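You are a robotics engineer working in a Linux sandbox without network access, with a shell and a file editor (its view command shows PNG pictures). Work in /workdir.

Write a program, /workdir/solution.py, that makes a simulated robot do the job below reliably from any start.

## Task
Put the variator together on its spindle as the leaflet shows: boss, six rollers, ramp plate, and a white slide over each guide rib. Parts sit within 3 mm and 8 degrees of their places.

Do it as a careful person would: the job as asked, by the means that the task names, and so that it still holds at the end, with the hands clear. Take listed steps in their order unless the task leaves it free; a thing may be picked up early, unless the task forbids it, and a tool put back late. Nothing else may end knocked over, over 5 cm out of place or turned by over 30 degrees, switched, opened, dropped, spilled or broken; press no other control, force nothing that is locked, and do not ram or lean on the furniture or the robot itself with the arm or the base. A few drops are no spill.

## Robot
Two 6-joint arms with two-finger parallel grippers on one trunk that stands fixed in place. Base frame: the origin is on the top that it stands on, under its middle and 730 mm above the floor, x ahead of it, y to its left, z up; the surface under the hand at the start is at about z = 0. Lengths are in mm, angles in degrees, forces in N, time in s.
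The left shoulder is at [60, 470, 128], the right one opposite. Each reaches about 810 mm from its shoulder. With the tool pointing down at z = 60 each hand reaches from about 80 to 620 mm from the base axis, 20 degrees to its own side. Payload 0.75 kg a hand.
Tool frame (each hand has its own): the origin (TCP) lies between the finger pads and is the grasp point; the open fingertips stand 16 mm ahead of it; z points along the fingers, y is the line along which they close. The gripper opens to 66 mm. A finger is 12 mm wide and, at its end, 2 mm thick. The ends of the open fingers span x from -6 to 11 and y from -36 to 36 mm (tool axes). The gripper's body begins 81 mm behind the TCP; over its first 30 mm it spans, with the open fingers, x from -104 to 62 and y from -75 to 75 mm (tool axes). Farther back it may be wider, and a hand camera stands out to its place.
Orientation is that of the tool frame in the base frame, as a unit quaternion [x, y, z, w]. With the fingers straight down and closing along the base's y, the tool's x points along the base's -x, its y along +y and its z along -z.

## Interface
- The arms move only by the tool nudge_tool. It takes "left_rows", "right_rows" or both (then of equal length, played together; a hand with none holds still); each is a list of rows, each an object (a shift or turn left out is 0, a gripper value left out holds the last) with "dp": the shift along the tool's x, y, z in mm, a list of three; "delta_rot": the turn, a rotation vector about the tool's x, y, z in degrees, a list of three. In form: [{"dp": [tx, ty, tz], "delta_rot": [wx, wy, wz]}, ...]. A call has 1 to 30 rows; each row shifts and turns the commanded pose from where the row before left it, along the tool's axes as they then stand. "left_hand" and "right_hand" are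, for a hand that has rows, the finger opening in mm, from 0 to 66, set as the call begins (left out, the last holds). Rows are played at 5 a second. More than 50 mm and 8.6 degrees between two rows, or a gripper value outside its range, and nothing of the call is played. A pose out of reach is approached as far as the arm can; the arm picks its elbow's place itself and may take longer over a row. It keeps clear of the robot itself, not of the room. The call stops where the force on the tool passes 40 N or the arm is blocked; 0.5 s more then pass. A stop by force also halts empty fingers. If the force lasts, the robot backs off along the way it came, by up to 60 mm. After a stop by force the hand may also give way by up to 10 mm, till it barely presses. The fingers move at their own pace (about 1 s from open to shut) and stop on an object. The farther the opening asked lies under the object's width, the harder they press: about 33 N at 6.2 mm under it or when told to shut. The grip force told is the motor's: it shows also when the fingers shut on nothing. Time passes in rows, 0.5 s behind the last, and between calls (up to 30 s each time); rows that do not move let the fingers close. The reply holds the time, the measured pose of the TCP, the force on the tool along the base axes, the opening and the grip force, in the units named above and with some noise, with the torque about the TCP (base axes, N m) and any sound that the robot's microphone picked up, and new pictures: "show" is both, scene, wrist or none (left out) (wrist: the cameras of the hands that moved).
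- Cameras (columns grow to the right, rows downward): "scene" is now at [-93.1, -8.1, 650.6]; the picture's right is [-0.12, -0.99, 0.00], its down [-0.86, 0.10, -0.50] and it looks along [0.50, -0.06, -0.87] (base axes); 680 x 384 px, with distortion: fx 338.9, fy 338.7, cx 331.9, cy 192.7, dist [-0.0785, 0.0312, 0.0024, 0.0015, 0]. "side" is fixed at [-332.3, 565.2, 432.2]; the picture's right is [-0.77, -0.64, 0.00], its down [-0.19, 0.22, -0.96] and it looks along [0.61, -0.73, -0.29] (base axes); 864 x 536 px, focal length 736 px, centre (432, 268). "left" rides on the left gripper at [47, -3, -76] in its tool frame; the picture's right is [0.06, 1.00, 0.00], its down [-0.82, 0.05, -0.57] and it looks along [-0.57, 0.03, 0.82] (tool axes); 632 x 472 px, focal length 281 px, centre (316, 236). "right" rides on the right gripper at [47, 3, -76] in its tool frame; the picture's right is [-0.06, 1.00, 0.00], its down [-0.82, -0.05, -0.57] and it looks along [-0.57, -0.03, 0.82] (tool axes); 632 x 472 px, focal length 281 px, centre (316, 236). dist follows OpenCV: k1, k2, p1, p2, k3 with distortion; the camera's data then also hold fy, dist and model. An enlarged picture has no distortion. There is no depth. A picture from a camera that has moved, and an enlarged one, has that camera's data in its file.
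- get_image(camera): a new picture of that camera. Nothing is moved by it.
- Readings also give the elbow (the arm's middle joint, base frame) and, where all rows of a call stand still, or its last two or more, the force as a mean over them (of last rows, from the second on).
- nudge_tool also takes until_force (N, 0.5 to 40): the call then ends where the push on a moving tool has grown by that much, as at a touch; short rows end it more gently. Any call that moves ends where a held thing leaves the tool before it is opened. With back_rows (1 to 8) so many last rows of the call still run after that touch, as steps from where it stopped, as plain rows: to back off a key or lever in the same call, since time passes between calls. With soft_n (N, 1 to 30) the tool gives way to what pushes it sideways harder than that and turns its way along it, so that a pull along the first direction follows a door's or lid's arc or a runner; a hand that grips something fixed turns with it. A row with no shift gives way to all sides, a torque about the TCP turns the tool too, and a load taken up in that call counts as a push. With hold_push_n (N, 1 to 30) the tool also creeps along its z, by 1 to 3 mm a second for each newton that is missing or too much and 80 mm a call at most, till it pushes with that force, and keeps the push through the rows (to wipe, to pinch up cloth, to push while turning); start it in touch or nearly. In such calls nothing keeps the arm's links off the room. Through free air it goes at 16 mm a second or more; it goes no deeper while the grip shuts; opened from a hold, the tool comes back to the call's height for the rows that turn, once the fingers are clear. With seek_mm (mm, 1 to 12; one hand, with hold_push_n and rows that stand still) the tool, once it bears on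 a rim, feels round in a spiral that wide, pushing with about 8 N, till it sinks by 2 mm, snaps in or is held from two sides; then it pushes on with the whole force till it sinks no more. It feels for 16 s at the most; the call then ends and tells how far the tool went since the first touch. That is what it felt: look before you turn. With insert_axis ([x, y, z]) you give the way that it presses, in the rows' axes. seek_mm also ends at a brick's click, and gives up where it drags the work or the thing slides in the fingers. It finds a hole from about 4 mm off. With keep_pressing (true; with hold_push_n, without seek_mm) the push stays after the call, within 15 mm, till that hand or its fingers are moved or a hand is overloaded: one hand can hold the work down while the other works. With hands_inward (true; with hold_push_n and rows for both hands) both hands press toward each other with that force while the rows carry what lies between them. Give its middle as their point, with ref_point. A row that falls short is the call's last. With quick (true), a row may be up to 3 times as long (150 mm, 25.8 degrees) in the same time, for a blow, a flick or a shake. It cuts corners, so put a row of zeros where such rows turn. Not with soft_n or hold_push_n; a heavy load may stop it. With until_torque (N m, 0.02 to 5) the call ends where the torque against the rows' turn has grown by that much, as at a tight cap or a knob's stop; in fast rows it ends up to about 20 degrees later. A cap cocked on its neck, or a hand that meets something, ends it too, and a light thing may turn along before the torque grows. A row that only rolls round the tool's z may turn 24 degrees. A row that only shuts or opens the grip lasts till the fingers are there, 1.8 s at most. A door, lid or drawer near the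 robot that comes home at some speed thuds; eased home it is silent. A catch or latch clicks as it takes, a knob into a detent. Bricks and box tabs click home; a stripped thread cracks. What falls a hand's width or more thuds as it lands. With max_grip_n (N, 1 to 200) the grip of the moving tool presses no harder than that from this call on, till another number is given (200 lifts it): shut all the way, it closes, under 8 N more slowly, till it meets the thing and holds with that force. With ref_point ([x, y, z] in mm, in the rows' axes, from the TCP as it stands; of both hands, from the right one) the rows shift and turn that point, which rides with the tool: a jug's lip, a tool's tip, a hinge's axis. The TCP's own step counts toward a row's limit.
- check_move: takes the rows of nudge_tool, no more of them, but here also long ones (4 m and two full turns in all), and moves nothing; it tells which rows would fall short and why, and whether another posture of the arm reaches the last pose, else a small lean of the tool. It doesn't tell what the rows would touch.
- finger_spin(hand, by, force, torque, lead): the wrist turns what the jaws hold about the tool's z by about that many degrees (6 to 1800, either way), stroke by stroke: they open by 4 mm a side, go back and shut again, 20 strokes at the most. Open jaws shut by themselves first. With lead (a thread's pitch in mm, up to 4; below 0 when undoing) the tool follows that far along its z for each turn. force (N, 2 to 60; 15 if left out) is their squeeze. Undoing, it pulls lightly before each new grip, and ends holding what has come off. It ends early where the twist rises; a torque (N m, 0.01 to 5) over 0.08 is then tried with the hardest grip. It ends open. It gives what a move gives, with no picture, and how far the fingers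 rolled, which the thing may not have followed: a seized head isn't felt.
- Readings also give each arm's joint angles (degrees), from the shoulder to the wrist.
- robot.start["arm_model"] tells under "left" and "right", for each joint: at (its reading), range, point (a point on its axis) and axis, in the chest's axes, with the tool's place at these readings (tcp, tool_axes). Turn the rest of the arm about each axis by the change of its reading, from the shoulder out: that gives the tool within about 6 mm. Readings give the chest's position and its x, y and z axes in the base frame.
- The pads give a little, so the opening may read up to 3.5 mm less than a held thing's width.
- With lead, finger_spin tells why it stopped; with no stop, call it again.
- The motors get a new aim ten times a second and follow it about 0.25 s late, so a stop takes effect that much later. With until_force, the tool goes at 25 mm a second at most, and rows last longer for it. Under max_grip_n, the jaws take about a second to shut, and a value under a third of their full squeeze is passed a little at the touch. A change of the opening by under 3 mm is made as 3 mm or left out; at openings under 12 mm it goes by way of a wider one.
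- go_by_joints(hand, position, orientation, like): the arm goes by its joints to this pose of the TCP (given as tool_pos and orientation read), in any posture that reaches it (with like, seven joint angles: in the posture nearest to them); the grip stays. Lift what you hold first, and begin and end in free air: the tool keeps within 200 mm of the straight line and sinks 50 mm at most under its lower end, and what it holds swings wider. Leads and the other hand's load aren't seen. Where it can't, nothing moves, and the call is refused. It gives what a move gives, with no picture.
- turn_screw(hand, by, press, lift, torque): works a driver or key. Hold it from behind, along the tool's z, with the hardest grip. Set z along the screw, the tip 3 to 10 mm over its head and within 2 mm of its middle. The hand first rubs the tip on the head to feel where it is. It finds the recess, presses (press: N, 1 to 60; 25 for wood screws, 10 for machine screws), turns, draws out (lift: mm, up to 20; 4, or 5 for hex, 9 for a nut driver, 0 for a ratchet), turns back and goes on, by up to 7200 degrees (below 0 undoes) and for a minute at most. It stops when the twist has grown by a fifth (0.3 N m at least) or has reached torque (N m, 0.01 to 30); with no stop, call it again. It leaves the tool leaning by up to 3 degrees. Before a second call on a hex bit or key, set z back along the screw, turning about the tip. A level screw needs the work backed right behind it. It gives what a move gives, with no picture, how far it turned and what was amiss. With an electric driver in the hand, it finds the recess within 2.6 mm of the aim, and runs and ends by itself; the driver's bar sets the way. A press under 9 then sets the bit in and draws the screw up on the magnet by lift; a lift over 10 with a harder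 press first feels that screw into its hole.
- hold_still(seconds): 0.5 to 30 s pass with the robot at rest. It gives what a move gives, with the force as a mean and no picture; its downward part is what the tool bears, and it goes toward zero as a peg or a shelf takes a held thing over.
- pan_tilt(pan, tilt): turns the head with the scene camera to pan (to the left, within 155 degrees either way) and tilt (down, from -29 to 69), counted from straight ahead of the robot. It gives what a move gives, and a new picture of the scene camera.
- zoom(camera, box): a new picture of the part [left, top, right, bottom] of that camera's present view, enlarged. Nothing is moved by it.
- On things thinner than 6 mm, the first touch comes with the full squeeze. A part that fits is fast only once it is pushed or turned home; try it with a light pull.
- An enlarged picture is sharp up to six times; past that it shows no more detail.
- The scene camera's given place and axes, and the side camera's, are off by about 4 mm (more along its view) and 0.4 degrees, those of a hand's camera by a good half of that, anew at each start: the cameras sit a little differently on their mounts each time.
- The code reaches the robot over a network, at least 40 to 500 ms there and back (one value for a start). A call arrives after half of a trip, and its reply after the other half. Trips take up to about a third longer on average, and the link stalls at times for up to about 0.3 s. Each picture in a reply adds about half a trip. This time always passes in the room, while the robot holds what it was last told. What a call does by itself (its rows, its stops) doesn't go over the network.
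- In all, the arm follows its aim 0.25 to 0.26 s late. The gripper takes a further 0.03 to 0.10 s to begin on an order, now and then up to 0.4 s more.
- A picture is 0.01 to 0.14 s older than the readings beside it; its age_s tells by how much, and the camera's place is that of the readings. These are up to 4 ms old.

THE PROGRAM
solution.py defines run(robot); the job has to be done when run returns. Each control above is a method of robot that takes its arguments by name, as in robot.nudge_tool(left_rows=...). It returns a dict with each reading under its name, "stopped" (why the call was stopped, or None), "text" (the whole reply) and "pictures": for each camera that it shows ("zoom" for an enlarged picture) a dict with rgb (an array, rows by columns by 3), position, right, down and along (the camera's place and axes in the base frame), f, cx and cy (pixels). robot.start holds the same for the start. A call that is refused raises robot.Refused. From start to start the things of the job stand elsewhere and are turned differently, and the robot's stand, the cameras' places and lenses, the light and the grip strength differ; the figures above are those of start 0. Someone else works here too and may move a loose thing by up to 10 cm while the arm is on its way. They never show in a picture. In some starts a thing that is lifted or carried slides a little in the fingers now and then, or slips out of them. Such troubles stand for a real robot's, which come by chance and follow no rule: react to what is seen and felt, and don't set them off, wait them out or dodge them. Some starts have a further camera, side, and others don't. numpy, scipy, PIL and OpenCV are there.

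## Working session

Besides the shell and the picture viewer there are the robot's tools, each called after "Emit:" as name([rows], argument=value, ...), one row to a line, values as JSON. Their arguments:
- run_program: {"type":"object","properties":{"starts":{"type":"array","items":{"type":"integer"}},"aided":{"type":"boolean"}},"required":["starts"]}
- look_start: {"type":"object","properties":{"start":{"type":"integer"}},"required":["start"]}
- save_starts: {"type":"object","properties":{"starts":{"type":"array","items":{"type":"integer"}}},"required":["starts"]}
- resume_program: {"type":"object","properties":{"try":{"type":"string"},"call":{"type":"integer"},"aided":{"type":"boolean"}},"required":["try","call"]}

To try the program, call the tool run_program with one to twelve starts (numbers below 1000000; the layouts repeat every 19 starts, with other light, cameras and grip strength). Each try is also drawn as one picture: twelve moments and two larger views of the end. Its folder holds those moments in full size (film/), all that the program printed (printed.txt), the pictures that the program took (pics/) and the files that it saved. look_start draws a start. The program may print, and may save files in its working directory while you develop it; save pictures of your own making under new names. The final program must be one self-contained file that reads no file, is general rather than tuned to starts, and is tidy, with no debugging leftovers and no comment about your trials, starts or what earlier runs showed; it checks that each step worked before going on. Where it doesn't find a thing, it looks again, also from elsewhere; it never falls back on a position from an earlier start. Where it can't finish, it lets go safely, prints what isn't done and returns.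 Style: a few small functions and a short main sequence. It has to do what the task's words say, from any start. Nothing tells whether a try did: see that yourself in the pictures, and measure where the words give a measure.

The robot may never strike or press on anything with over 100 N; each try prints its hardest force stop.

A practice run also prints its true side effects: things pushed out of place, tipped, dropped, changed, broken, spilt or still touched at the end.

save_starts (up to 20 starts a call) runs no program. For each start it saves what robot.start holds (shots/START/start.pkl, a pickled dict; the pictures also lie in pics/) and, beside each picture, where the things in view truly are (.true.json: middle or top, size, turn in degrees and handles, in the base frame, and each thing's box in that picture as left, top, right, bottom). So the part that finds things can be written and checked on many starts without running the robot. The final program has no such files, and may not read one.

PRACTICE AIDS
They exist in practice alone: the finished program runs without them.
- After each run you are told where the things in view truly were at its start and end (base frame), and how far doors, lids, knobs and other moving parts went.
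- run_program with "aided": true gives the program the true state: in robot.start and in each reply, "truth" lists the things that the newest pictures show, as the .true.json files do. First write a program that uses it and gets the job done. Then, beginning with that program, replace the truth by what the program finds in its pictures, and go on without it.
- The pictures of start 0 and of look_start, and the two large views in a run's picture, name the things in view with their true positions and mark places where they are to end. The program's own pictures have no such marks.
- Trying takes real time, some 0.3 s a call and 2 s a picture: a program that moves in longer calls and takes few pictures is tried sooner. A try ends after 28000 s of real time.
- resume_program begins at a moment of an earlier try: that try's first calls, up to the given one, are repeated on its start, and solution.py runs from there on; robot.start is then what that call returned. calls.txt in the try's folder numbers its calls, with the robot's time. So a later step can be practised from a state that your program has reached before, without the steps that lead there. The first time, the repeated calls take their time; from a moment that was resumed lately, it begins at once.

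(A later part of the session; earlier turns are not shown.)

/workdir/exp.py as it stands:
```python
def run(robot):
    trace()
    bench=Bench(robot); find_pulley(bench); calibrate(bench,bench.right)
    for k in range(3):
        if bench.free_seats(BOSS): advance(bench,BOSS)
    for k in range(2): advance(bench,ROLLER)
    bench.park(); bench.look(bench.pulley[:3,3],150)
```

```bash
cd /workdir && ls && wc -l src/*.py dev.py exp.py && cat build.sh
```

```text
base.py
build.sh
cal_011_start20.pkl
cal_012_start22.pkl
cal_012_start24.pkl
cal_012_start31.pkl
dev.py
exp.py
fitlib.py
kin.py
lib.py
mont.py
pics
prt.py
pul.pkl
pul.py
pul2.pkl
runs
shots
solution.py
src
start0
t1.py
t2.py
t3.py
t4.py
v
  110 src/a_geometry.py
  226 src/b_vision.py
  142 src/c_models.py
  141 src/d_arm.py
  133 src/e_survey.py
  113 src/f_plan.py
   99 src/g_bench.py
  117 src/h_skills.py
   64 dev.py
    7 exp.py
 1152 total
#!/bin/bash
# build.sh final | build.sh [exp file]
cd /workdir
cat src/*.py dev.py > lib.py
if [ "$1" = final ]; then cat src/*.py > solution.py; else cat lib.py $1 > solution.py; fi
python3 -c "import solution"
```

```bash
cd /workdir && cat src/a_geometry.py src/b_vision.py
```

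```text
"""Assemble the variator: boss, six rollers, ramp plate, three slides.

Every pose is a 4 x 4 matrix in mm.  Parts are measured by fitting edge models to
enlarged pictures, and the hand is steered by what its own camera sees.
"""
import functools
import itertools
from collections import namedtuple

import cv2
import numpy as np
from numpy.linalg import inv, norm
from scipy.optimize import least_squares
from scipy.spatial import ConvexHull
from scipy.spatial.transform import Rotation


class Trouble(Exception):
    """A step did not work; the scene has to be looked at afresh."""


# ---------------------------------------------------------------- geometry

def pose(position=(0, 0, 0), axes=np.eye(3)):
    T = np.eye(4)
    T[:3, :3], T[:3, 3] = axes, position
    return T


def shift(x=0.0, y=0.0, z=0.0):
    return pose((x, y, z))


def turn(axis, degrees):
    i, j = {'x': (1, 2), 'y': (2, 0), 'z': (0, 1)}[axis]
    T = np.eye(4)
    T[i, i] = T[j, j] = np.cos(np.radians(degrees))
    T[j, i] = np.sin(np.radians(degrees))
    T[i, j] = -T[j, i]
    return T


def twist(v):
    """The pose made of a shift v[:3] and a rotation vector v[3:] in degrees."""
    return pose(v[:3], cv2.Rodrigues(np.radians(np.asarray(v[3:], float)))[0])


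def untwist(T):
    return np.r_[T[:3, 3], Rotation.from_matrix(T[:3, :3]).as_rotvec(degrees=True)]


def apply(T, points):
    return np.asarray(points) @ T[:3, :3].T + T[:3, 3]


def gap(T, goal):
    """Shift and rotation vector, along the base axes, that lead from T to goal."""
    return np.r_[goal[:3, 3] - T[:3, 3], untwist(goal @ inv(T))[3:]]


def moved(T, v):
    """T shifted, and turned about its own origin, along the base axes."""
    return pose(T[:3, 3] + v[:3], twist(v)[:3, :3] @ T[:3, :3])


def heading(v):
    return np.degrees(np.arctan2(v[1], v[0]))


def wrap(angle, period=360):
    return (angle + period / 2) % period - period / 2


def tool_pose(position, yaw, lean=0):
    """Fingers down, closing level, their tips leaning by `lean` toward `yaw`."""
    return pose(position) @ turn('z', yaw) @ turn('y', 180 - lean)


# -------------------------------------------------------------- kinematics

SIGN = {'right': 1, 'left': -1}
UPPER_ARM, FOREARM, WRIST_TO_TCP = (60, 0, 300), 300.0, 199.7
JOINT_LOW = np.array([-120, -60, 26, -100, 12, -168])
JOINT_HIGH = np.array([120, 66, 165, 100, 120, 168])


def shoulder(side):
    return np.array([60, -470 * SIGN[side], 128.0])


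def forward(side, q):
    s = SIGN[side]
    return (pose(shoulder(side)) @ turn('z', s * q[0]) @ turn('y', q[1]) @ pose(UPPER_ARM)
            @ turn('y', q[2] - 90) @ shift(FOREARM) @ turn('x', s * q[3]) @ turn('y', q[4])
            @ turn('x', s * q[5]) @ shift(WRIST_TO_TCP) @ turn('y', 90))


def inverse(side, T):
    """Joint angles for a tool pose, elbow up; beyond reach the arm comes out stretched."""
    s, upper = SIGN[side], norm(UPPER_ARM)
    wrist = T[:3, 3] - WRIST_TO_TCP * T[:3, 2] - shoulder(side)
    reach, rise = norm(wrist), heading([norm(wrist[:2]), wrist[2]])
    cosines = [(a * a + reach ** 2 - b * b) / (2 * a * reach)
               for a, b in ((upper, FOREARM), (FOREARM, upper))]
    above, below = np.degrees(np.arccos(np.clip(cosines, -1, 1)))
    lift = heading(UPPER_ARM[::2]) - rise - above
    R = turn('y', rise - below) @ turn('z', -heading(wrist)) @ T @ turn('y', -90)
    return np.array([s * heading(wrist), lift, 90 - lift - rise + below,
                     s * heading([-R[2, 0], R[1, 0]]), heading([R[0, 0], norm(R[1:3, 0])]),
                     s * heading([R[0, 2], R[0, 1]])])


# ------------------------------------------------------------------ shapes

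def block(x0, x1, y0, y1, z0, z1):
    return np.array(list(itertools.product((x0, x1), (y0, y1), (z0, z1))), float)


class Shape:
    """Edges to look for in pictures, and solids that hide things and stand in the way."""

    def __init__(self, step):
        self.step, self.edges, self.hulls, self.tubes = step, np.empty((0, 6)), [], []
        self.corners = []

    def path(self, points):
        for a, b in zip(np.array(points[:-1], float), np.array(points[1:], float)):
            n = max(1, round(norm(b - a) / self.step))
            along = a + np.outer((np.arange(n) + 0.5) / n, b - a)
            self.edges = np.r_[self.edges, np.c_[along, np.tile((b - a) / norm(b - a), (n, 1))]]

    def ring(self, radius, z):
        a = np.linspace(0, 2 * np.pi, max(12, round(6 * radius / self.step)), endpoint=False)
        c, s = np.cos(a), np.sin(a)
        self.edges = np.r_[self.edges, np.c_[radius * c, radius * s, z + 0 * a, -s, c, 0 * a]]

    def prism(self, polygon, bottom, top, T=np.eye(4)):
        for z in (bottom, top):
            self.path(apply(T, [(x, y, z) for x, y in polygon + polygon[:1]]))
        for x, y in polygon:
            self.path(apply(T, [(x, y, bottom), (x, y, top)]))

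    def solid(self, points):
        self.hulls.append(np.unique(ConvexHull(points).equations.round(6), axis=0))
        self.corners.append(np.array(points, float))

    def tube(self, inner, outer, bottom, top):
        self.tubes.append((inner, outer, bottom, top))
        a = np.radians(np.arange(0, 360, 15))
        self.corners.append(np.vstack([np.c_[outer * np.cos(a), outer * np.sin(a), z + 0 * a]
                                       for z in (bottom, top)]))

    def outline(self, eye):
        """Edge points with their directions, the sides of the tubes as seen from eye included."""
        edges = [self.edges]
        for (_, radius, bottom, top), side in itertools.product(self.tubes, (-1, 1)):
            a = np.arctan2(eye[1], eye[0]) + side * np.arccos(min(1, radius / norm(eye[:2])))
            edges += [[radius * np.cos(a), radius * np.sin(a), z, 0, 0, 1]
                      for z in np.arange(bottom + self.step, top - self.step / 2, self.step)]
        return np.vstack(edges)

    def hides(self, points, eye, skin=0.25):
        rays, hidden = eye - points + 1e-9, np.zeros(len(points), bool)
        for planes in self.hulls:
            rate = rays @ planes[:, :3].T + 1e-12
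            t = -(points @ planes[:, :3].T + planes[:, 3] + skin) / rate
            hidden |= (np.where(rate < 0, t, 0).max(1).clip(0)
                       < np.where(rate > 0, t, 1).min(1).clip(None, 1))
        closest = -(rays * points)[:, :2].sum(1) / (rays[:, :2] ** 2).sum(1)
        for inner, outer, bottom, top in self.tubes:
            t0, t1 = np.sort([(z - points[:, 2]) / rays[:, 2] for z in (bottom + skin, top - skin)],
                             axis=0).clip(0, 1)
            r0, r1, least = (norm((points + t[:, None] * rays)[:, :2], axis=1)
                             for t in (t0, t1, closest.clip(t0, t1)))
            hidden |= (t0 < t1) & (least < outer - skin) & (np.maximum(r0, r1) > inner + skin)
        return hidden

    def distance(self, points):
        """About how far each point is from the solids; below zero inside."""
        r, z = norm(points[:, :2], axis=1), points[:, 2]
        return np.min([(points @ h[:, :3].T + h[:, 3]).max(1) for h in self.hulls]
                      + [np.max([a - r, r - b, c - z, z - d], 0) for a, b, c, d in self.tubes], 0)


# ---------------------------------------------------------------- pictures

Fit = namedtuple('Fit', 'score pose')


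def camera_pose(picture):
    axes = np.array([picture[k] for k in ('right', 'down', 'along')], float).T
    return pose(picture['position'], Rotation.from_matrix(axes).as_matrix())


def tints(rgb):
    """Redness, blueness and brightness on a log scale, so that shade hardly alters the first two."""
    light = np.log(cv2.GaussianBlur(rgb.astype(np.float32), (0, 0), 0.7) + 8)
    return np.dstack([light[..., 0] - light[..., 1], light[..., 2] - light[..., 1], light[..., 1]])


def white_balance(rgb):
    """The tint that grey has in a picture that shows much of the green mat."""
    tint = tints(rgb).reshape(-1, 3)
    about = np.median(tint[tint[:, 0] <= np.percentile(tint[:, 0], 15)], axis=0) + (0.3, 0.12, 0)
    grey = tint[(norm((tint - about)[:, :2], axis=1) < 0.1) & (tint[:, 2] > about[2])]
    return np.r_[np.median(np.vstack([grey, about]), axis=0)[:2], 0]


class View:
    """An undistorted picture, its camera's pose, and the (shape, pose) pairs that block it."""

    def __init__(self, picture, camera, blockers=(), balance=(0.03, -0.08, 0)):
        self.rgb, self.f, self.balance = picture['rgb'], picture['f'], balance
        self.centre = np.array([picture['cx'], picture['cy']]) - 0.5
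        self.size = np.array(self.rgb.shape[1::-1])
        self.camera, self.blockers = camera, list(blockers)
        self.image = cv2.GaussianBlur(np.log(self.rgb.astype(np.float32) + 25), (0, 0), 0.7)

    def pixels(self, points):
        local = apply(inv(self.camera), points)
        return self.centre + self.f * local[..., :2] / local[..., 2:].clip(1)

    def scale(self, point):
        """Pixels per mm at this point."""
        return self.f / max(apply(inv(self.camera), point)[2], 1)

    def point(self, pixels, z):
        """Where the rays through these pixels meet the level z."""
        flat = (np.asarray(pixels) - self.centre) / self.f
        rays = np.insert(flat, 2, 1, axis=-1) @ self.camera[:3, :3].T
        return self.camera[:3, 3] + rays * (z - self.camera[2, 3]) / rays[..., 2:].clip(None, -0.05)

    def cover(self, shape, T):
        """The pixels that a shape takes up."""
        mask = np.zeros(self.rgb.shape[:2], np.uint8)
        for corners in shape.corners:
            hull = cv2.convexHull(self.pixels(apply(T, corners)).round().astype(np.int32))
            cv2.fillConvexPoly(mask, hull, 1)
        return mask > 0

    def trace(self, edges, T):
        """Pixels of edge points, and the edges' normals in the picture."""
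        at = self.pixels(apply(T, edges[:, :3]))
        along = self.pixels(apply(T, edges[:, :3] + 0.1 * edges[:, 3:])) - at
        return at, along[:, ::-1] * [1, -1] / (norm(along, axis=1)[:, None] + 1e-9)

    def visible(self, shape, T):
        eye = self.camera[:3, 3]
        edges = shape.outline(apply(inv(T), eye))
        for other, place in [(shape, T)] + self.blockers:
            edges = edges[~other.hides(apply(inv(place) @ T, edges[:, :3]), apply(inv(place), eye))]
        at, rays = self.pixels(apply(T, edges[:, :3])), edges[:, :3] - apply(inv(T), eye)
        end_on = abs((rays * edges[:, 3:]).sum(1)) > 0.95 * norm(rays, axis=1)
        return edges[(at > 3).all(1) & (at < self.size - 4).all(1) & ~end_on]

    def masks(self):
        red, blue, bright = np.moveaxis(tints(self.rgb) - self.balance, 2, 0)
        hue, strength = heading([red, -blue]), np.hypot(red, blue)
        mat = red < -0.14
        grey = ~mat & (strength < 0.17)
        return {'mat': mat, 'grey': grey,
                'white': grey & (bright > np.median(bright[mat] if mat.any() else bright) + 0.2),
                'orange': (strength > 0.65) & (abs(hue - 32) < 14),
                'gold': (strength > 0.2) & (strength < 0.85) & (abs(hue - 84) < 12),
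                'wood': (strength > 0.25) & (strength < 0.75) & (abs(hue - 61) < 11)}

    def edge_maps(self):
        """For eight directions, how much each pixel looks like an edge that faces that way."""
        image = cv2.GaussianBlur(self.image, (0, 0), 1.0)
        gx, gy = cv2.Sobel(image, -1, 1, 0) / 4, cv2.Sobel(image, -1, 0, 1) / 4
        power = [((gx * np.cos(a) + gy * np.sin(a)) ** 2).sum(2, np.float32)
                 for a in np.arange(8) * np.pi / 8]
        return [cv2.GaussianBlur(p / (p + 4 * power[k - 4] + 0.01), (0, 0), 2.0)
                for k, p in enumerate(power)]


def nearest_edges(view, at, normals, blur):
    """How far along each normal the likeliest edge of the picture lies, and its weight."""
    s, sums = np.arange(-int(3 * blur + 3), int(3 * blur + 3) + 0.1, 0.5), 0
    for aside in (-2, 0, 2):
        xy = (at + aside * normals[:, ::-1] * [-1, 1])[:, None] + s[:, None] * normals[:, None]
        sums = sums + cv2.remap(view.image, xy.astype(np.float32), None, cv2.INTER_LINEAR,
                                borderMode=cv2.BORDER_REPLICATE)
    slope = norm(sums[:, 4:] - sums[:, :-4], axis=2) / 3
    left, mid, right, s = slope[:, :-2], slope[:, 1:-1], slope[:, 2:], s[3:-3]
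    weight = ((mid >= left) & (mid > right)) * mid ** 2 / (mid ** 2 + 0.15 ** 2)
    weight = weight * np.exp(-0.5 * (s / blur) ** 2)
    best = np.arange(len(at)), weight.argmax(1)
    peak = (left - right)[best] / (2 * (left - 2 * mid + right)[best] - 1e-9)
    return s[best[1]] + 0.5 * peak.clip(-0.5, 0.5), weight[best]


def refine(view, shape, T, guess, slack, axes=np.eye(3)):
    """Pull the shape onto the picture's edges; slack is its freedom from guess along the axes."""
    stiffness = np.kron(np.eye(2), axes.T @ guess[:3, :3]) / np.array(slack, float)[:, None]
    for blur in (4, 3, 2, 1.5, 1):
        edges = view.visible(shape, T)
        if len(edges) < 12:
            return Fit(0, T)
        for _ in range(2):
            at, normals = view.trace(edges, T)
            offsets, weights = nearest_edges(view, at, normals, blur)
            rays = apply(inv(view.camera) @ T, edges[:, :3])
            pull = np.c_[normals, -(normals * rays[:, :2]).sum(1) / rays[:, 2]] / rays[:, 2:]
            pull = view.f * pull @ view.camera[:3, :3].T @ T[:3, :3]
            J = np.c_[pull, np.radians(np.cross(edges[:, :3], pull))]
            spring = (2 * blur) ** 2 * stiffness.T @ stiffness
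            T = T @ twist(np.linalg.solve(J.T @ (J * weights[:, None]) + spring,
                                          J.T @ (weights * offsets) - spring @ untwist(inv(guess) @ T)))
    return Fit(weights.sum() / (len(weights) + 8), T)


def slide_over(view, shape, T, radius):
    """The shift across the view, by up to radius mm, that lays the shape best on the edges."""
    at, normals = view.trace(view.visible(shape, T), T)
    reach = int(radius * view.scale(T[:3, 3])) + 1
    votes = np.zeros((2 * reach + 1, 2 * reach + 1), np.float32)
    facing = np.round(heading(normals.T) / 22.5).astype(int) % 8
    for (u, v), k in zip(at.round().astype(int) - reach, facing):
        patch = view.edge_maps[k][max(v, 0):v + len(votes), max(u, 0):u + len(votes)]
        votes[max(-v, 0):, max(-u, 0):][:patch.shape[0], :patch.shape[1]] += patch
    step = np.array(np.unravel_index(votes.argmax(), votes.shape))[::-1] - reach
    place = T[:3, 3] + view.camera[:3, :2] @ step / view.scale(T[:3, 3])
    return Fit(votes.max() / (len(at) + 8), pose(place, T[:3, :3]))


def best(fits):
    return max(fits, key=lambda fit: fit.score, default=Fit(0, None))


def locate(view, shape, guesses, radius, slack, axes=np.eye(3), keep=4):
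    """The best fit of a shape that lies within radius mm of one of the guesses."""
    rough = sorted(((slide_over(view, shape, T, radius), T) for T in guesses), key=lambda r: -r[0].score)
    return best(refine(view, shape, fit.pose, guess, slack, axes) for fit, guess in rough[:keep])
```

```bash
cd /workdir && cat src/c_models.py src/d_arm.py
```

```text
# ------------------------------------------------------------- the variator

RIM_HEIGHT = 44.5


def pulley_shape():
    """Origin on the axis, level with the rim; x points along a guide rib."""
    s = Shape(3.0)
    for radius, z in ((55, 0), (52.1, 0), (55, -15.1), (57.6, -17), (16, 3.2), (12.1, 3.2),
                      (5, 32.4), (7, 29)):
        s.ring(radius, z)
    for tube in ((52.1, 55, -15.1, 0), (0, 56, -17, -15.7), (12.1, 16, -15.7, 3.2),
                 (-1, 7, -15.7, 29), (-1, 5.5, 29, 31.5)):
        s.tube(*tube)
    for k in range(3):
        T = turn('z', 120 * k)
        s.prism([(40.2, -1.9), (53.9, -1.9), (53.9, 1.9), (40.2, 1.9)], -15.7, 19.5, T)
        s.solid(apply(T, block(40.2, 53.9, -1.9, 1.9, -15.7, 19.5)))
    for k in range(6):
        T = turn('z', 30 + 60 * k)
        s.path(apply(T, [(29.2, -7.7, -15.7), (29.2, 7.7, -15.7)]))
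        s.solid(apply(T, [(x, y, z) for y in (-7.7, 7.7)
                          for x, z in ((29.2, -15.7), (52, -15.7), (52, -3))]))
        for side in (-1, 1):
            s.solid(apply(T, block(17, 51, 7.7 * side, 9.8 * side, -15.7, -5.1)))
            for y in (7.7, 9.8):
                s.path(apply(T, [(20, y * side, -5.1), (50, y * side, -5.1)]))
    return s


def sleeve_shape(bore, radius, length, bevel, step):
    """Origin in the middle, z along the axis."""
    s = Shape(step)
    s.tube(bore, radius, bevel - length / 2, length / 2 - bevel)
    s.tube(bore, radius - bevel, -length / 2, length / 2)
    for end in (-1, 1):
        s.ring(radius - bevel / 2, end * (length - bevel) / 2)
        s.ring(bore, end * length / 2)
    return s


def plate_shape():
    """Origin in the middle of the underside; x points along a notch."""
    s = Shape(2.5)
    for radius, z in ((14, 14.5), (7.6, 14.5), (14, 3.5)):
        s.ring(radius, z)
    s.tube(7.6, 14, 0, 14.5)
    s.tube(7.6, 36.3, 0.4, 2.7)
    arc = [(49 * np.cos(a), 49 * np.sin(a)) for a in np.radians(np.linspace(5.6, 114.4, 36))]
    notch = [(48.8, -4.75), (36.3, -4.75), (36.3, 4.75)]
    for k in range(3):
        T = turn('z', 120 * k)
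        for z in (0.4, 2.7):
            s.path(apply(T, [(x, y, z) for x, y in notch + arc]))
        s.solid(apply(T, [(x, y, z) for x, y in arc[::5] + [(14, 4.75), (-2.9, 14.5)]
                          for z in (0.4, 2.7)]))
    return s


def slide_shape():
    """Origin in the middle; the slot opens toward x, the foot is below."""
    s = Shape(1.2)
    for back, front, half, bottom, top in ((-7.5, 7.5, 8, -0.5, 7.5), (-4.7, 7.9, 4.45, -7.5, -0.5)):
        side = [(-1.9, 2.4), (front, 2.4), (front, half), (back, half)]
        s.prism(side + [(x, -y) for x, y in side[::-1]], bottom, top)
        s.solid(block(back, -1.9, -half, half, bottom, top))
        for sign in (-1, 1):
            s.solid(block(back, front, 2.4 * sign, half * sign, bottom, top))
    return s


TIP = np.array([3.3, 0, 16])


def finger_corners(opening, side, heights):
    """Cross-sections of a finger at these heights over its tip, in the tool's frame."""
    return np.array([TIP + (x * (5 + 0.35 * h), side * (opening / 2 + y), -h) for h in heights
                     for x in (-1, 1) for y in (0.1 * h, 2 + 0.44 * h)])


def finger_shape(opening):
    s = Shape(0)
    for side in (-1, 1):
        s.solid(finger_corners(opening - 0.6, side, (-0.5, 70)))
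    return s


@functools.lru_cache
def hand_points(opening):
    """Points all over the fingers and the gripper's body, in the tool's frame."""
    heights = np.r_[0:42:3, 42:80:6]
    fingers = np.vstack([finger_corners(opening, side, heights) for side in (-1, 1)]).reshape(-1, 4, 3)
    points = [a + share * (b - a) for share in np.linspace(0, 1, 7)
              for a, b in ((fingers[:, 0], fingers[:, 2]), (fingers[:, 1], fingers[:, 3]))]
    for x0, x1, half, z0, z1 in ((-40, 40, 75, -111, -81), (-104, -40, 35, -130, -81),
                                 (40, 62, 22, -111, -72), (-35, 35, 35, -230, -111)):
        points.append(list(itertools.product(np.linspace(x0, x1, 4), np.linspace(-half, half, 7),
                                             (z0, z1))))
    return np.vstack(points)


class Kind:
    """A kind of part.

    colour, area: its mask and its size in square mm in a picture.
    rests: the ways it can lie on a level top; the first is the one it is fitted in.
    hold, sizes, width: the point that the fingertips close on, the part's sizes there along its
        axes, and the one of them that the fingers must span for fitting it.
    seats, twins: its places on the pulley, and the turns that leave it looking the same.
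    entry, drop: heights over its seat at which it first meets the pulley, and is let go.
    """

    def __init__(self, name, shape, **facts):
        self.name, self.shape = name, shape
        vars(self).update(facts)


def spins(step, start=0):
    return [turn('z', angle) for angle in range(start, 360, step)]


PULLEY = pulley_shape()
BOSS = Kind('boss', sleeve_shape(7.3, 12, 38, 0.8, 1.5), colour='grey', area=(150, 1500),
            rests=[shift(z=19), shift(z=12) @ turn('x', 90)],
            hold=(0, 0, 11), sizes=(24, 24, 38), width=24,
            seats=[shift(z=-15)], twins=spins(15), entry=66.5, drop=12)
ROLLER = Kind('roller', sleeve_shape(2.5, 9, 14, 0.8, 1.2), colour='orange', area=(40, 900),
              rests=[shift(z=9) @ turn('x', 90), shift(z=7)],
              hold=(0, 0, 0), sizes=(18, 18, 14), width=14,
              seats=[T @ shift(25.3, 0, -6.7) @ turn('x', 90) for T in spins(60, 30)],
              twins=[turn('x', flip) @ T for flip in (0, 180) for T in spins(5)], entry=11, drop=6)
PLATE = Kind('ramp plate', plate_shape(), colour='gold', area=(1500, 9000), rests=[np.eye(4)],
             hold=(0, 0, 9), sizes=(28, 28, 28), width=28,
             seats=[shift(z=4)], twins=spins(120), entry=28.5, drop=0)
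SLIDE = Kind('slide', slide_shape(), colour='white', area=(40, 700),
             rests=[shift(z=z) @ turn(axis, angle) for z, axis, angle in (
                 (7.5, 'x', 0), (7.5, 'y', -90), (7.7, 'y', 90), (8, 'x', 90), (8, 'x', -90),
                 (7.5, 'x', 180))],
             hold=(0, 0, 3.5), sizes=(15, 16, 15), width=16,
             seats=[T @ shift(41.6, 0, 7.2) for T in spins(120)], twins=[np.eye(4)], entry=20, drop=0)


# -------------------------------------------------------- cameras and arms

class Camera:
    def __init__(self, robot, name):
        self.robot, self.name, self.lens = robot, name, robot.start['pictures'][name]
        self.balance = white_balance(self.lens['rgb'])

    def view(self, camera, point, span, blockers=()):
        """A picture from the pose `camera`, enlarged to show about span mm round a point."""
        x, y, depth = apply(inv(camera), point)
        flat, k = np.array([x, y]) / max(depth, 1), self.lens.get('dist', (0, 0))
        flat *= 1 + k[0] * (flat @ flat) + k[1] * (flat @ flat) ** 2
        size, f = np.array(self.lens['rgb'].shape[1::-1]), self.lens['f']
        half = size / 2 * np.clip(span * f / max(depth, 1) / size[1], 1 / 6, 1)
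        middle = (flat * f + (self.lens['cx'], self.lens['cy'])).clip(half, size - half)
        box = np.r_[middle - half, middle + half].round().astype(int).tolist()
        picture = self.robot.zoom(camera=self.name, box=box)['pictures']['zoom']
        return View(picture, camera, blockers, self.balance)


def reading(reply, side):
    return pose(reply[side + '_tool_pos'], Rotation.from_quat(reply[side + '_orientation']).as_matrix())


class Arm:
    """An arm that is told true tool poses.

    Its flaws (stand, joint offsets, camera mount) are fitted to its views of the pulley.  Its
    joints trail their aims by a lag that depends on the way they move and is learnt as they go.
    """
    SPREAD = np.array([8, 8, 8, 0.3, 0.3, 1, 1, 0.7, 0.7, 3, 3, 3, 2, 2, 2, 0.2, 0.2, 0.2])

    def __init__(self, robot, side):
        self.robot, self.side, self.camera = robot, side, Camera(robot, side)
        self.mount = inv(reading(robot.start, side)) @ camera_pose(self.camera.lens)
        self.flaws, self.sightings = np.zeros(18), []
        self.lags = np.array([[-0.15, -2.1, -0.7, -0.3, -0.3, -0.3], [0.15, -0.25, -0.2, 0.15, 0.2, 0.35]])
        self.note(robot.start)
        self.aim = self.joints

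    def note(self, reply):
        self.joints = inverse(self.side, reading(reply, self.side))
        self.width = reply[self.side + '_width']

    def tool_at(self, joints, flaws):
        return twist(flaws[:6]) @ forward(self.side, joints + flaws[6:12])

    def camera_at(self, joints, flaws):
        return self.tool_at(joints, flaws) @ self.mount @ twist(flaws[12:])

    @property
    def tool(self):
        return self.tool_at(self.joints, self.flaws)

    def joints_for(self, T):
        return inverse(self.side, inv(twist(self.flaws[:6])) @ T) - self.flaws[6:12]

    def leeway(self, T):
        """Degrees between this pose and the nearest joint limit."""
        q = self.joints_for(T)
        return min((q - JOINT_LOW).min(), (JOINT_HIGH - q).min())

    def look(self, point, span, blockers=()):
        return self.camera.view(self.camera_at(self.joints, self.flaws), point, span,
                                [(finger_shape(self.width), self.tool), *blockers])

    def learn(self, view, seen, truly):
        """Refit the flaws, knowing that what the view shows at `seen` truly is at `truly`."""
        self.sightings = self.sightings[:8] + self.sightings[8:][-8:]
        self.sightings.append((self.joints, inv(view.camera) @ seen, inv(truly)))

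        def errors(x):
            return np.r_[x, np.ravel([untwist(back @ self.camera_at(q, x * self.SPREAD) @ local)
                                      for q, local, back in self.sightings]) / 0.15]
        self.flaws = least_squares(errors, self.flaws / self.SPREAD, max_nfev=8).x * self.SPREAD

    def rows(self, aims):
        poses = [forward(self.side, q) for q in [self.aim, *aims]]
        steps = [untwist(inv(a) @ b) for a, b in zip(poses, poses[1:])]
        return {self.side + '_rows': [{'dp': v[:3].tolist(), 'delta_rot': v[3:].tolist()} for v in steps]}

    def allows(self, *poses):
        """Whether the robot will go through these poses without meeting itself."""
        stops = [self.aim] + [self.joints_for(T) for T in poses]
        aims = [q for a, b in zip(stops, stops[1:]) for q in np.linspace(a, b, 7)[1:]]
        return not any('fall short' in key for key in self.robot.check_move(**self.rows(aims)))

    def play(self, aims, opening=None, **options):
        if opening is not None:
            options[self.side + '_hand'] = float(opening)
        reply = self.robot.nudge_tool(**self.rows(aims), **options)
        self.note(reply)
        self.aim = aims[-1]
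        if reply['stopped'] or any('out of reach' in key for key in reply):
            self.aim = self.joints + self.lags[1]
            raise Trouble(f'the {self.side} arm was stopped ({reply["stopped"] or "out of reach"})')

    def grip(self, opening):
        self.play([self.aim] * 3, opening)

    def travel(self, goal):
        """Swing by the joints to a pose in free air."""
        q = self.joints_for(goal)
        aim = q + np.where(q > self.joints, self.lags[1], self.lags[0])
        T = forward(self.side, aim)
        try:
            reply = self.robot.go_by_joints(
                hand=self.side, position=T[:3, 3].tolist(), like=np.insert(aim, 2, 0).tolist(),
                orientation=Rotation.from_matrix(T[:3, :3]).as_quat().tolist())
        except self.robot.Refused as refusal:
            raise Trouble(f'the {self.side} arm cannot go there ({refusal})') from None
        self.note(reply)
        self.aim = aim
        if reply['stopped']:
            self.aim = self.joints + self.lags[1]
            raise Trouble(f'the {self.side} arm was stopped ({reply["stopped"]})')

    def move(self, goal, speed=60, free=True, opening=None):
        """Go straight to a pose at about speed mm/s; lags are learnt only if the way is free."""
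        start = self.tool
        way = gap(start, goal)
        n = int(np.clip(max(5 * norm(way[:3]) / speed, norm(way[3:]) / 4), 1, 27)) + 1
        path = np.array([self.joints_for(moved(start, way * (k + 1) / n)) for k in range(n)])
        change = path[-1] - self.joints
        moving, side = abs(change) > 0.03, ((change > 0).astype(int), np.arange(6))
        self.play(np.where(moving, path + self.lags[side], self.aim)[[*range(n), -1]], opening)
        if free:
            lag = (self.aim - self.joints).clip(self.lags[side] - 0.5, self.lags[side] + 0.5)
            self.lags[side] = np.where(moving, lag, self.lags[side])

    def settle(self, goal, tolerance, speed=60):
        """Move, and correct by the readings; tells how far off the tool stays."""
        for _ in range(5):
            self.move(goal, speed)
            off = gap(self.tool, goal)
            if norm(off[:3]) < tolerance and norm(off[3:]) < tolerance:
                break
            speed = 3
        return norm(off[:3])
```

```bash
cd /workdir && cat src/e_survey.py src/f_plan.py
```

```text
# ------------------------------------------------------- what is on the table

Part = namedtuple('Part', 'kind pose rest')
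HOLDER_TOP = 8
WORK_MIDDLE = np.array([250, -120, 0])


def grow(mask, pixels):
    disc = cv2.getStructuringElement(cv2.MORPH_ELLIPSE, (2 * pixels + 1, 2 * pixels + 1))
    return cv2.dilate(mask.astype(np.uint8), disc) > 0


def patches(mask, least=4):
    count, labels, stats, _ = cv2.connectedComponentsWithStats(mask.astype(np.uint8))
    return [labels == k for k in range(1, count) if stats[k, cv2.CC_STAT_AREA] >= least]


def pixels_of(mask):
    return np.argwhere(mask)[:, ::-1]


def covered(view, things, margin):
    mask = np.zeros(view.rgb.shape[:2], bool)
    for shape, T in things:
        mask |= view.cover(shape, T)
    return grow(mask, margin)


def hints(view, kind):
    """Points where a part of this kind may lie, the likeliest first."""
    masks, found = view.masks, []
    for patch in patches(grow(masks[kind.colour], 1) & ~covered(view, view.blockers, 1)):
        point = view.point(pixels_of(patch).mean(0), kind.rests[0][2, 3])
        area = (patch & masks[kind.colour]).sum() / view.scale(point) ** 2
        if kind.area[0] < area < kind.area[1]:
            around = grow(patch, 5) & ~grow(patch, 2)
            bare = (masks['mat'] | masks['wood'])[around].mean()
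            if bare > 0.15:
                doubt = norm(point - WORK_MIDDLE) / 600 - bare
                found.append((doubt + masks['white'][patch].mean() * (kind is BOSS), tuple(point)))
    return [np.array(point) for _, point in sorted(found)]


def pulley_hints(view):
    """Where light grey discs of the pulley's size stand free."""
    scale = view.scale(view.point(view.size / 2, RIM_HEIGHT))
    radius = norm(np.indices((int(180 * scale),) * 2) - 90 * scale, axis=0) / scale
    disc, ring = np.float32(radius < 48), np.float32((radius > 65) & (radius < 90))
    votes = (cv2.filter2D(np.float32(view.masks['grey']) + view.masks['white'], -1, disc / disc.sum())
             - 3 * cv2.filter2D(np.float32(view.masks['grey']), -1, ring / ring.sum()))
    for _ in range(3):
        peak = cv2.minMaxLoc(votes)[3]
        yield view.point(peak, RIM_HEIGHT - 5) + (0, 0, 5)
        cv2.circle(votes, peak, int(60 * scale), -9, -1)


def is_round(kind, rest):
    """Whether the part looks the same however it is turned on the table."""
    return kind in (BOSS, ROLLER) and abs(kind.rests[rest][2, 2]) > 0.5


def likeness(view, kind, fit):
    """A fit's score, marked down if the part is mostly hidden or has the wrong colour."""
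    outline = view.cover(kind.shape, fit.pose)
    shown = outline & ~covered(view, view.blockers, 0)
    masks = view.masks
    tinted = masks[kind.colour] if kind in (ROLLER, PLATE) else masks['grey'] | masks['mat']
    return (fit.score * min(1, 0.4 + (tinted & shown).sum() / (shown.sum() + 1))
            * min(1, 0.5 + shown.sum() / (outline.sum() + 1)))


def recognise(view, kind, point):
    """The part that rests near this point, and a score for how sure that is."""
    options = []
    for rest, lying in enumerate(kind.rests):
        period = 1 if is_round(kind, rest) else {PLATE: 120, SLIDE: 360}.get(kind, 180)
        place = view.point(view.pixels(point), lying[2, 3]) * [1, 1, 0]
        guesses = [pose(place) @ turn('z', yaw) @ lying for yaw in range(0, period, 12)]
        fit = locate(view, kind.shape, guesses, max(kind.sizes) * 0.7, (20, 20, 0.3, 0.5, 0.5, 20))
        options.append((likeness(view, kind, fit) - 0.04 * (rest > 0), rest, fit.pose))
    score, rest, T = max(options)
    outline = view.cover(kind.shape, T)
    on_holder = view.masks['wood'][grow(outline, 6) & ~grow(outline, 2)].mean() > 0.45
    place = view.point(view.pixels(T[:3, 3]), kind.rests[rest][2, 3] + HOLDER_TOP * on_holder)
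    yaw = 0 if is_round(kind, rest) else yaw_between(kind, kind.rests[rest], T)
    return score, Part(kind, pose(place, (turn('z', yaw) @ kind.rests[rest])[:3, :3]), rest)


def yaw_between(kind, A, B):
    """The turn about the vertical that brings a part from pose A to about pose B."""
    k = 2 if kind in (BOSS, ROLLER) else np.argmin(abs(A[2, :3]))
    return wrap(heading(B[:, k]) - heading(A[:, k]))


class Obstacles:
    """What a view shows on the table, as upright prisms, together with things of known shape."""
    CELL, CORNER, COUNT = 2.0, np.array([-200, -700]), (500, 650)
    HEIGHTS = (HOLDER_TOP + 2, 18, 40, 90, 400)

    def __init__(self, view, known, ignored=()):
        self.known, masks = known, view.masks
        things = ~masks['mat'] & ~covered(view, [*known, *ignored, *view.blockers], 3)
        things = ~grow(~things, 1)
        flat = ~grow(~(masks['wood'] | masks['gold']), 1)
        heights = np.where(things & flat, np.where(masks['wood'], *self.HEIGHTS[:2]), 0)
        for patch in patches(things & ~flat):
            spread = view.point(pixels_of(patch), 0)
            size = np.sqrt(len(spread)) / view.scale(spread.mean(0))
            cut_off = patch[[0, -1]].any() and size > 50
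            heights[patch] = self.HEIGHTS[4 if cut_off else np.searchsorted((9, 25, 50, 130), size)]
        cells = np.moveaxis(np.indices(self.COUNT), 0, -1) * self.CELL + self.CORNER
        at = view.pixels(np.insert(cells, 2, 0, axis=2)).astype(np.float32)
        heights = cv2.remap(heights.astype(np.float32), at, None, cv2.INTER_NEAREST)
        self.fields = [self.CELL * (cv2.distanceTransform(np.uint8(heights != h), cv2.DIST_L2, 3)
                                    - cv2.distanceTransform(np.uint8(heights == h), cv2.DIST_L2, 3))
                       for h in self.HEIGHTS]

    def beside(self, points):
        """For each class of height, how far the points are from such things, seen from above."""
        i, j = ((points[:, :2] - self.CORNER) / self.CELL).round().astype(int).T
        return [field[i.clip(0, self.COUNT[0] - 1), j.clip(0, self.COUNT[1] - 1)] for field in self.fields]

    def clearance(self, points):
        z = points[:, 2]
        gaps = [z.min()] + [np.maximum(side + 0.2 * z, z - h).min()
                            for side, h in zip(self.beside(points), self.HEIGHTS)]
        for shape, T in self.known:
            local = apply(inv(T), points)
            near = local[norm(local, axis=1) < 90]
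            gaps += [shape.distance(near).min()] if len(near) else []
        return min(gaps)


# ---------------------------------------------------------------- planning

Grip = namedtuple('Grip', 'cost arm tool width')
Drop = namedtuple('Drop', 'cost target seat')
SWING_HEIGHT = 138
GRIP_GAP, RELEASE_GAP = 8, 4


def raised(T, by):
    return shift(z=by) @ T


def above(T):
    return raised(T, SWING_HEIGHT - T[2, 3])


def behind(T):
    """Back along the fingers, to the height at which the arm swings freely."""
    return T @ shift(z=(SWING_HEIGHT - T[2, 3]) / T[2, 2])


def lean_of(T):
    return heading([-T[2, 2], -T[2, 0]])


def strain(arm, T, start, opening, obstacles):
    """How awkward it is to come from start to the pose T; infinite if it can't be done."""
    leeway = min(arm.leeway(T), arm.leeway(start))
    if leeway < 3:
        return np.inf
    hand = hand_points(opening)
    room = obstacles.clearance(np.vstack([apply(T, hand), apply(start, hand[::3])]))
    return 30 / leeway + 0.08 * abs(lean_of(T)) + 10 * np.exp(-room / 2) if room > -3 else np.inf


def grips(part, arms, obstacles):
    """All ways to take a resting part, the easiest first."""
    kind, found = part.kind, []
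    point = apply(part.pose, kind.hold)
    point[2] = max(point[2], part.pose[2, 3] - kind.rests[part.rest][2, 3] + 7)
    first = yaw_between(kind, kind.rests[part.rest], part.pose)
    yaws = range(0, 360, 15) if is_round(kind, part.rest) or kind is PLATE else first + np.arange(4) * 90
    for arm, yaw, lean in itertools.product(arms, yaws, (0, 10, -10, 20, -20, 35, -35, 45, -45, 55)):
        T = tool_pose(point, yaw, lean) @ pose((0, 0, 2) - TIP)
        width = kind.sizes[np.argmax(abs(T[:3, 1] @ part.pose[:3, :3]))]
        cost = strain(arm, T, behind(T), width + GRIP_GAP, obstacles) + 0.1 * max(lean - 20, 0)
        found += [Grip(cost, arm, T, width)] if cost < np.inf else []
    return sorted(found, key=lambda grip: grip.cost)


def best_seat(arm, kind, held, seats, obstacles):
    """The easiest of the free seats for a part that has the pose `held` in the tool's frame."""
    options = [Drop(np.inf, None, None)]
    for (number, seat), twin in itertools.product(seats.items(), kind.twins):
        T = raised(seat @ twin, kind.drop) @ inv(held)
        if T[2, 2] < -0.8:
            cost = strain(arm, T, above(T), kind.width + RELEASE_GAP, obstacles)
            options.append(Drop(cost, seat @ twin, number))
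    return min(options, key=lambda drop: drop.cost)


def rest_of(kind, T):
    if kind in (BOSS, ROLLER):
        return int(np.argmin([abs(abs(T[2, 2]) - abs(rest[2, 2])) for rest in kind.rests]))
    return int(np.argmax([rest[2, :3] @ T[2, :3] for rest in kind.rests]))


def quarter_turns(rest):
    """How often a part that rests like this has to be tipped before it can be fitted."""
    return (0, 1, 1, 1, 1, 2)[rest]


def free_spots(obstacles):
    """Bare places on the mat that both arms reach with ease."""
    spots = np.array(list(itertools.product(range(110, 290, 15), range(-190, 50, 15), (0,))), float)
    room = np.min(obstacles.beside(spots) + [norm(spots[:, :2] - T[:2, 3], axis=1) - 60
                                             for _, T in obstacles.known], axis=0)
    for _ in range(3):
        yield spots[np.argmax(room)]
        room[norm(spots - spots[np.argmax(room)], axis=1) < 50] = 0


def best_spot(part, grip, spots, obstacles):
    """Where and how to set a part down so that it is easier to take the next time."""
    held, options = inv(grip.tool) @ part.pose, [Drop(np.inf, None, None)]
    for spot, yaw, tip in itertools.product(spots, range(0, 360, 30), (0, 90, -90)):
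        lean = lean_of(grip.tool) + tip
        target = tool_pose(spot, yaw, lean) @ held
        rest = rest_of(part.kind, target)
        if abs(lean) < 56 and quarter_turns(rest) <= max(quarter_turns(part.rest) - 1, 0):
            target[:3, 3] = spot + part.kind.rests[rest][:3, 3]
            T = target @ inv(held)
            options.append(Drop(strain(grip.arm, T, behind(T), grip.width + GRIP_GAP, obstacles),
                                target, None))
    return min(options, key=lambda drop: drop.cost)


def plans(part, arms, seats, obstacles):
    """Pairs of a grip and a drop, the best first: straight to a seat, or by way of the mat."""
    kind, options = part.kind, []
    ways = grips(part, arms, obstacles)
    direct = [g for g in ways if g.arm.side == 'right' and part.rest == 0 and g.width == kind.width]
    for grip in direct[:{ROLLER: 3, BOSS: 8}.get(kind, 40)]:
        drop = best_seat(grip.arm, kind, inv(grip.tool) @ part.pose, seats, obstacles)
        options.append((grip.cost + drop.cost, grip, drop))
    if min([np.inf] + [option[0] for option in options]) > 12:
        spots = list(free_spots(obstacles))
        for grip in [g for g in ways if part.rest == 0 or abs(lean_of(g.tool)) > 30][:16]:
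            drop = best_spot(part, grip, spots, obstacles)
            options.append((grip.cost + drop.cost + 8, grip, drop))
    return sorted((option for option in options if option[0] < np.inf), key=lambda option: option[0])
```

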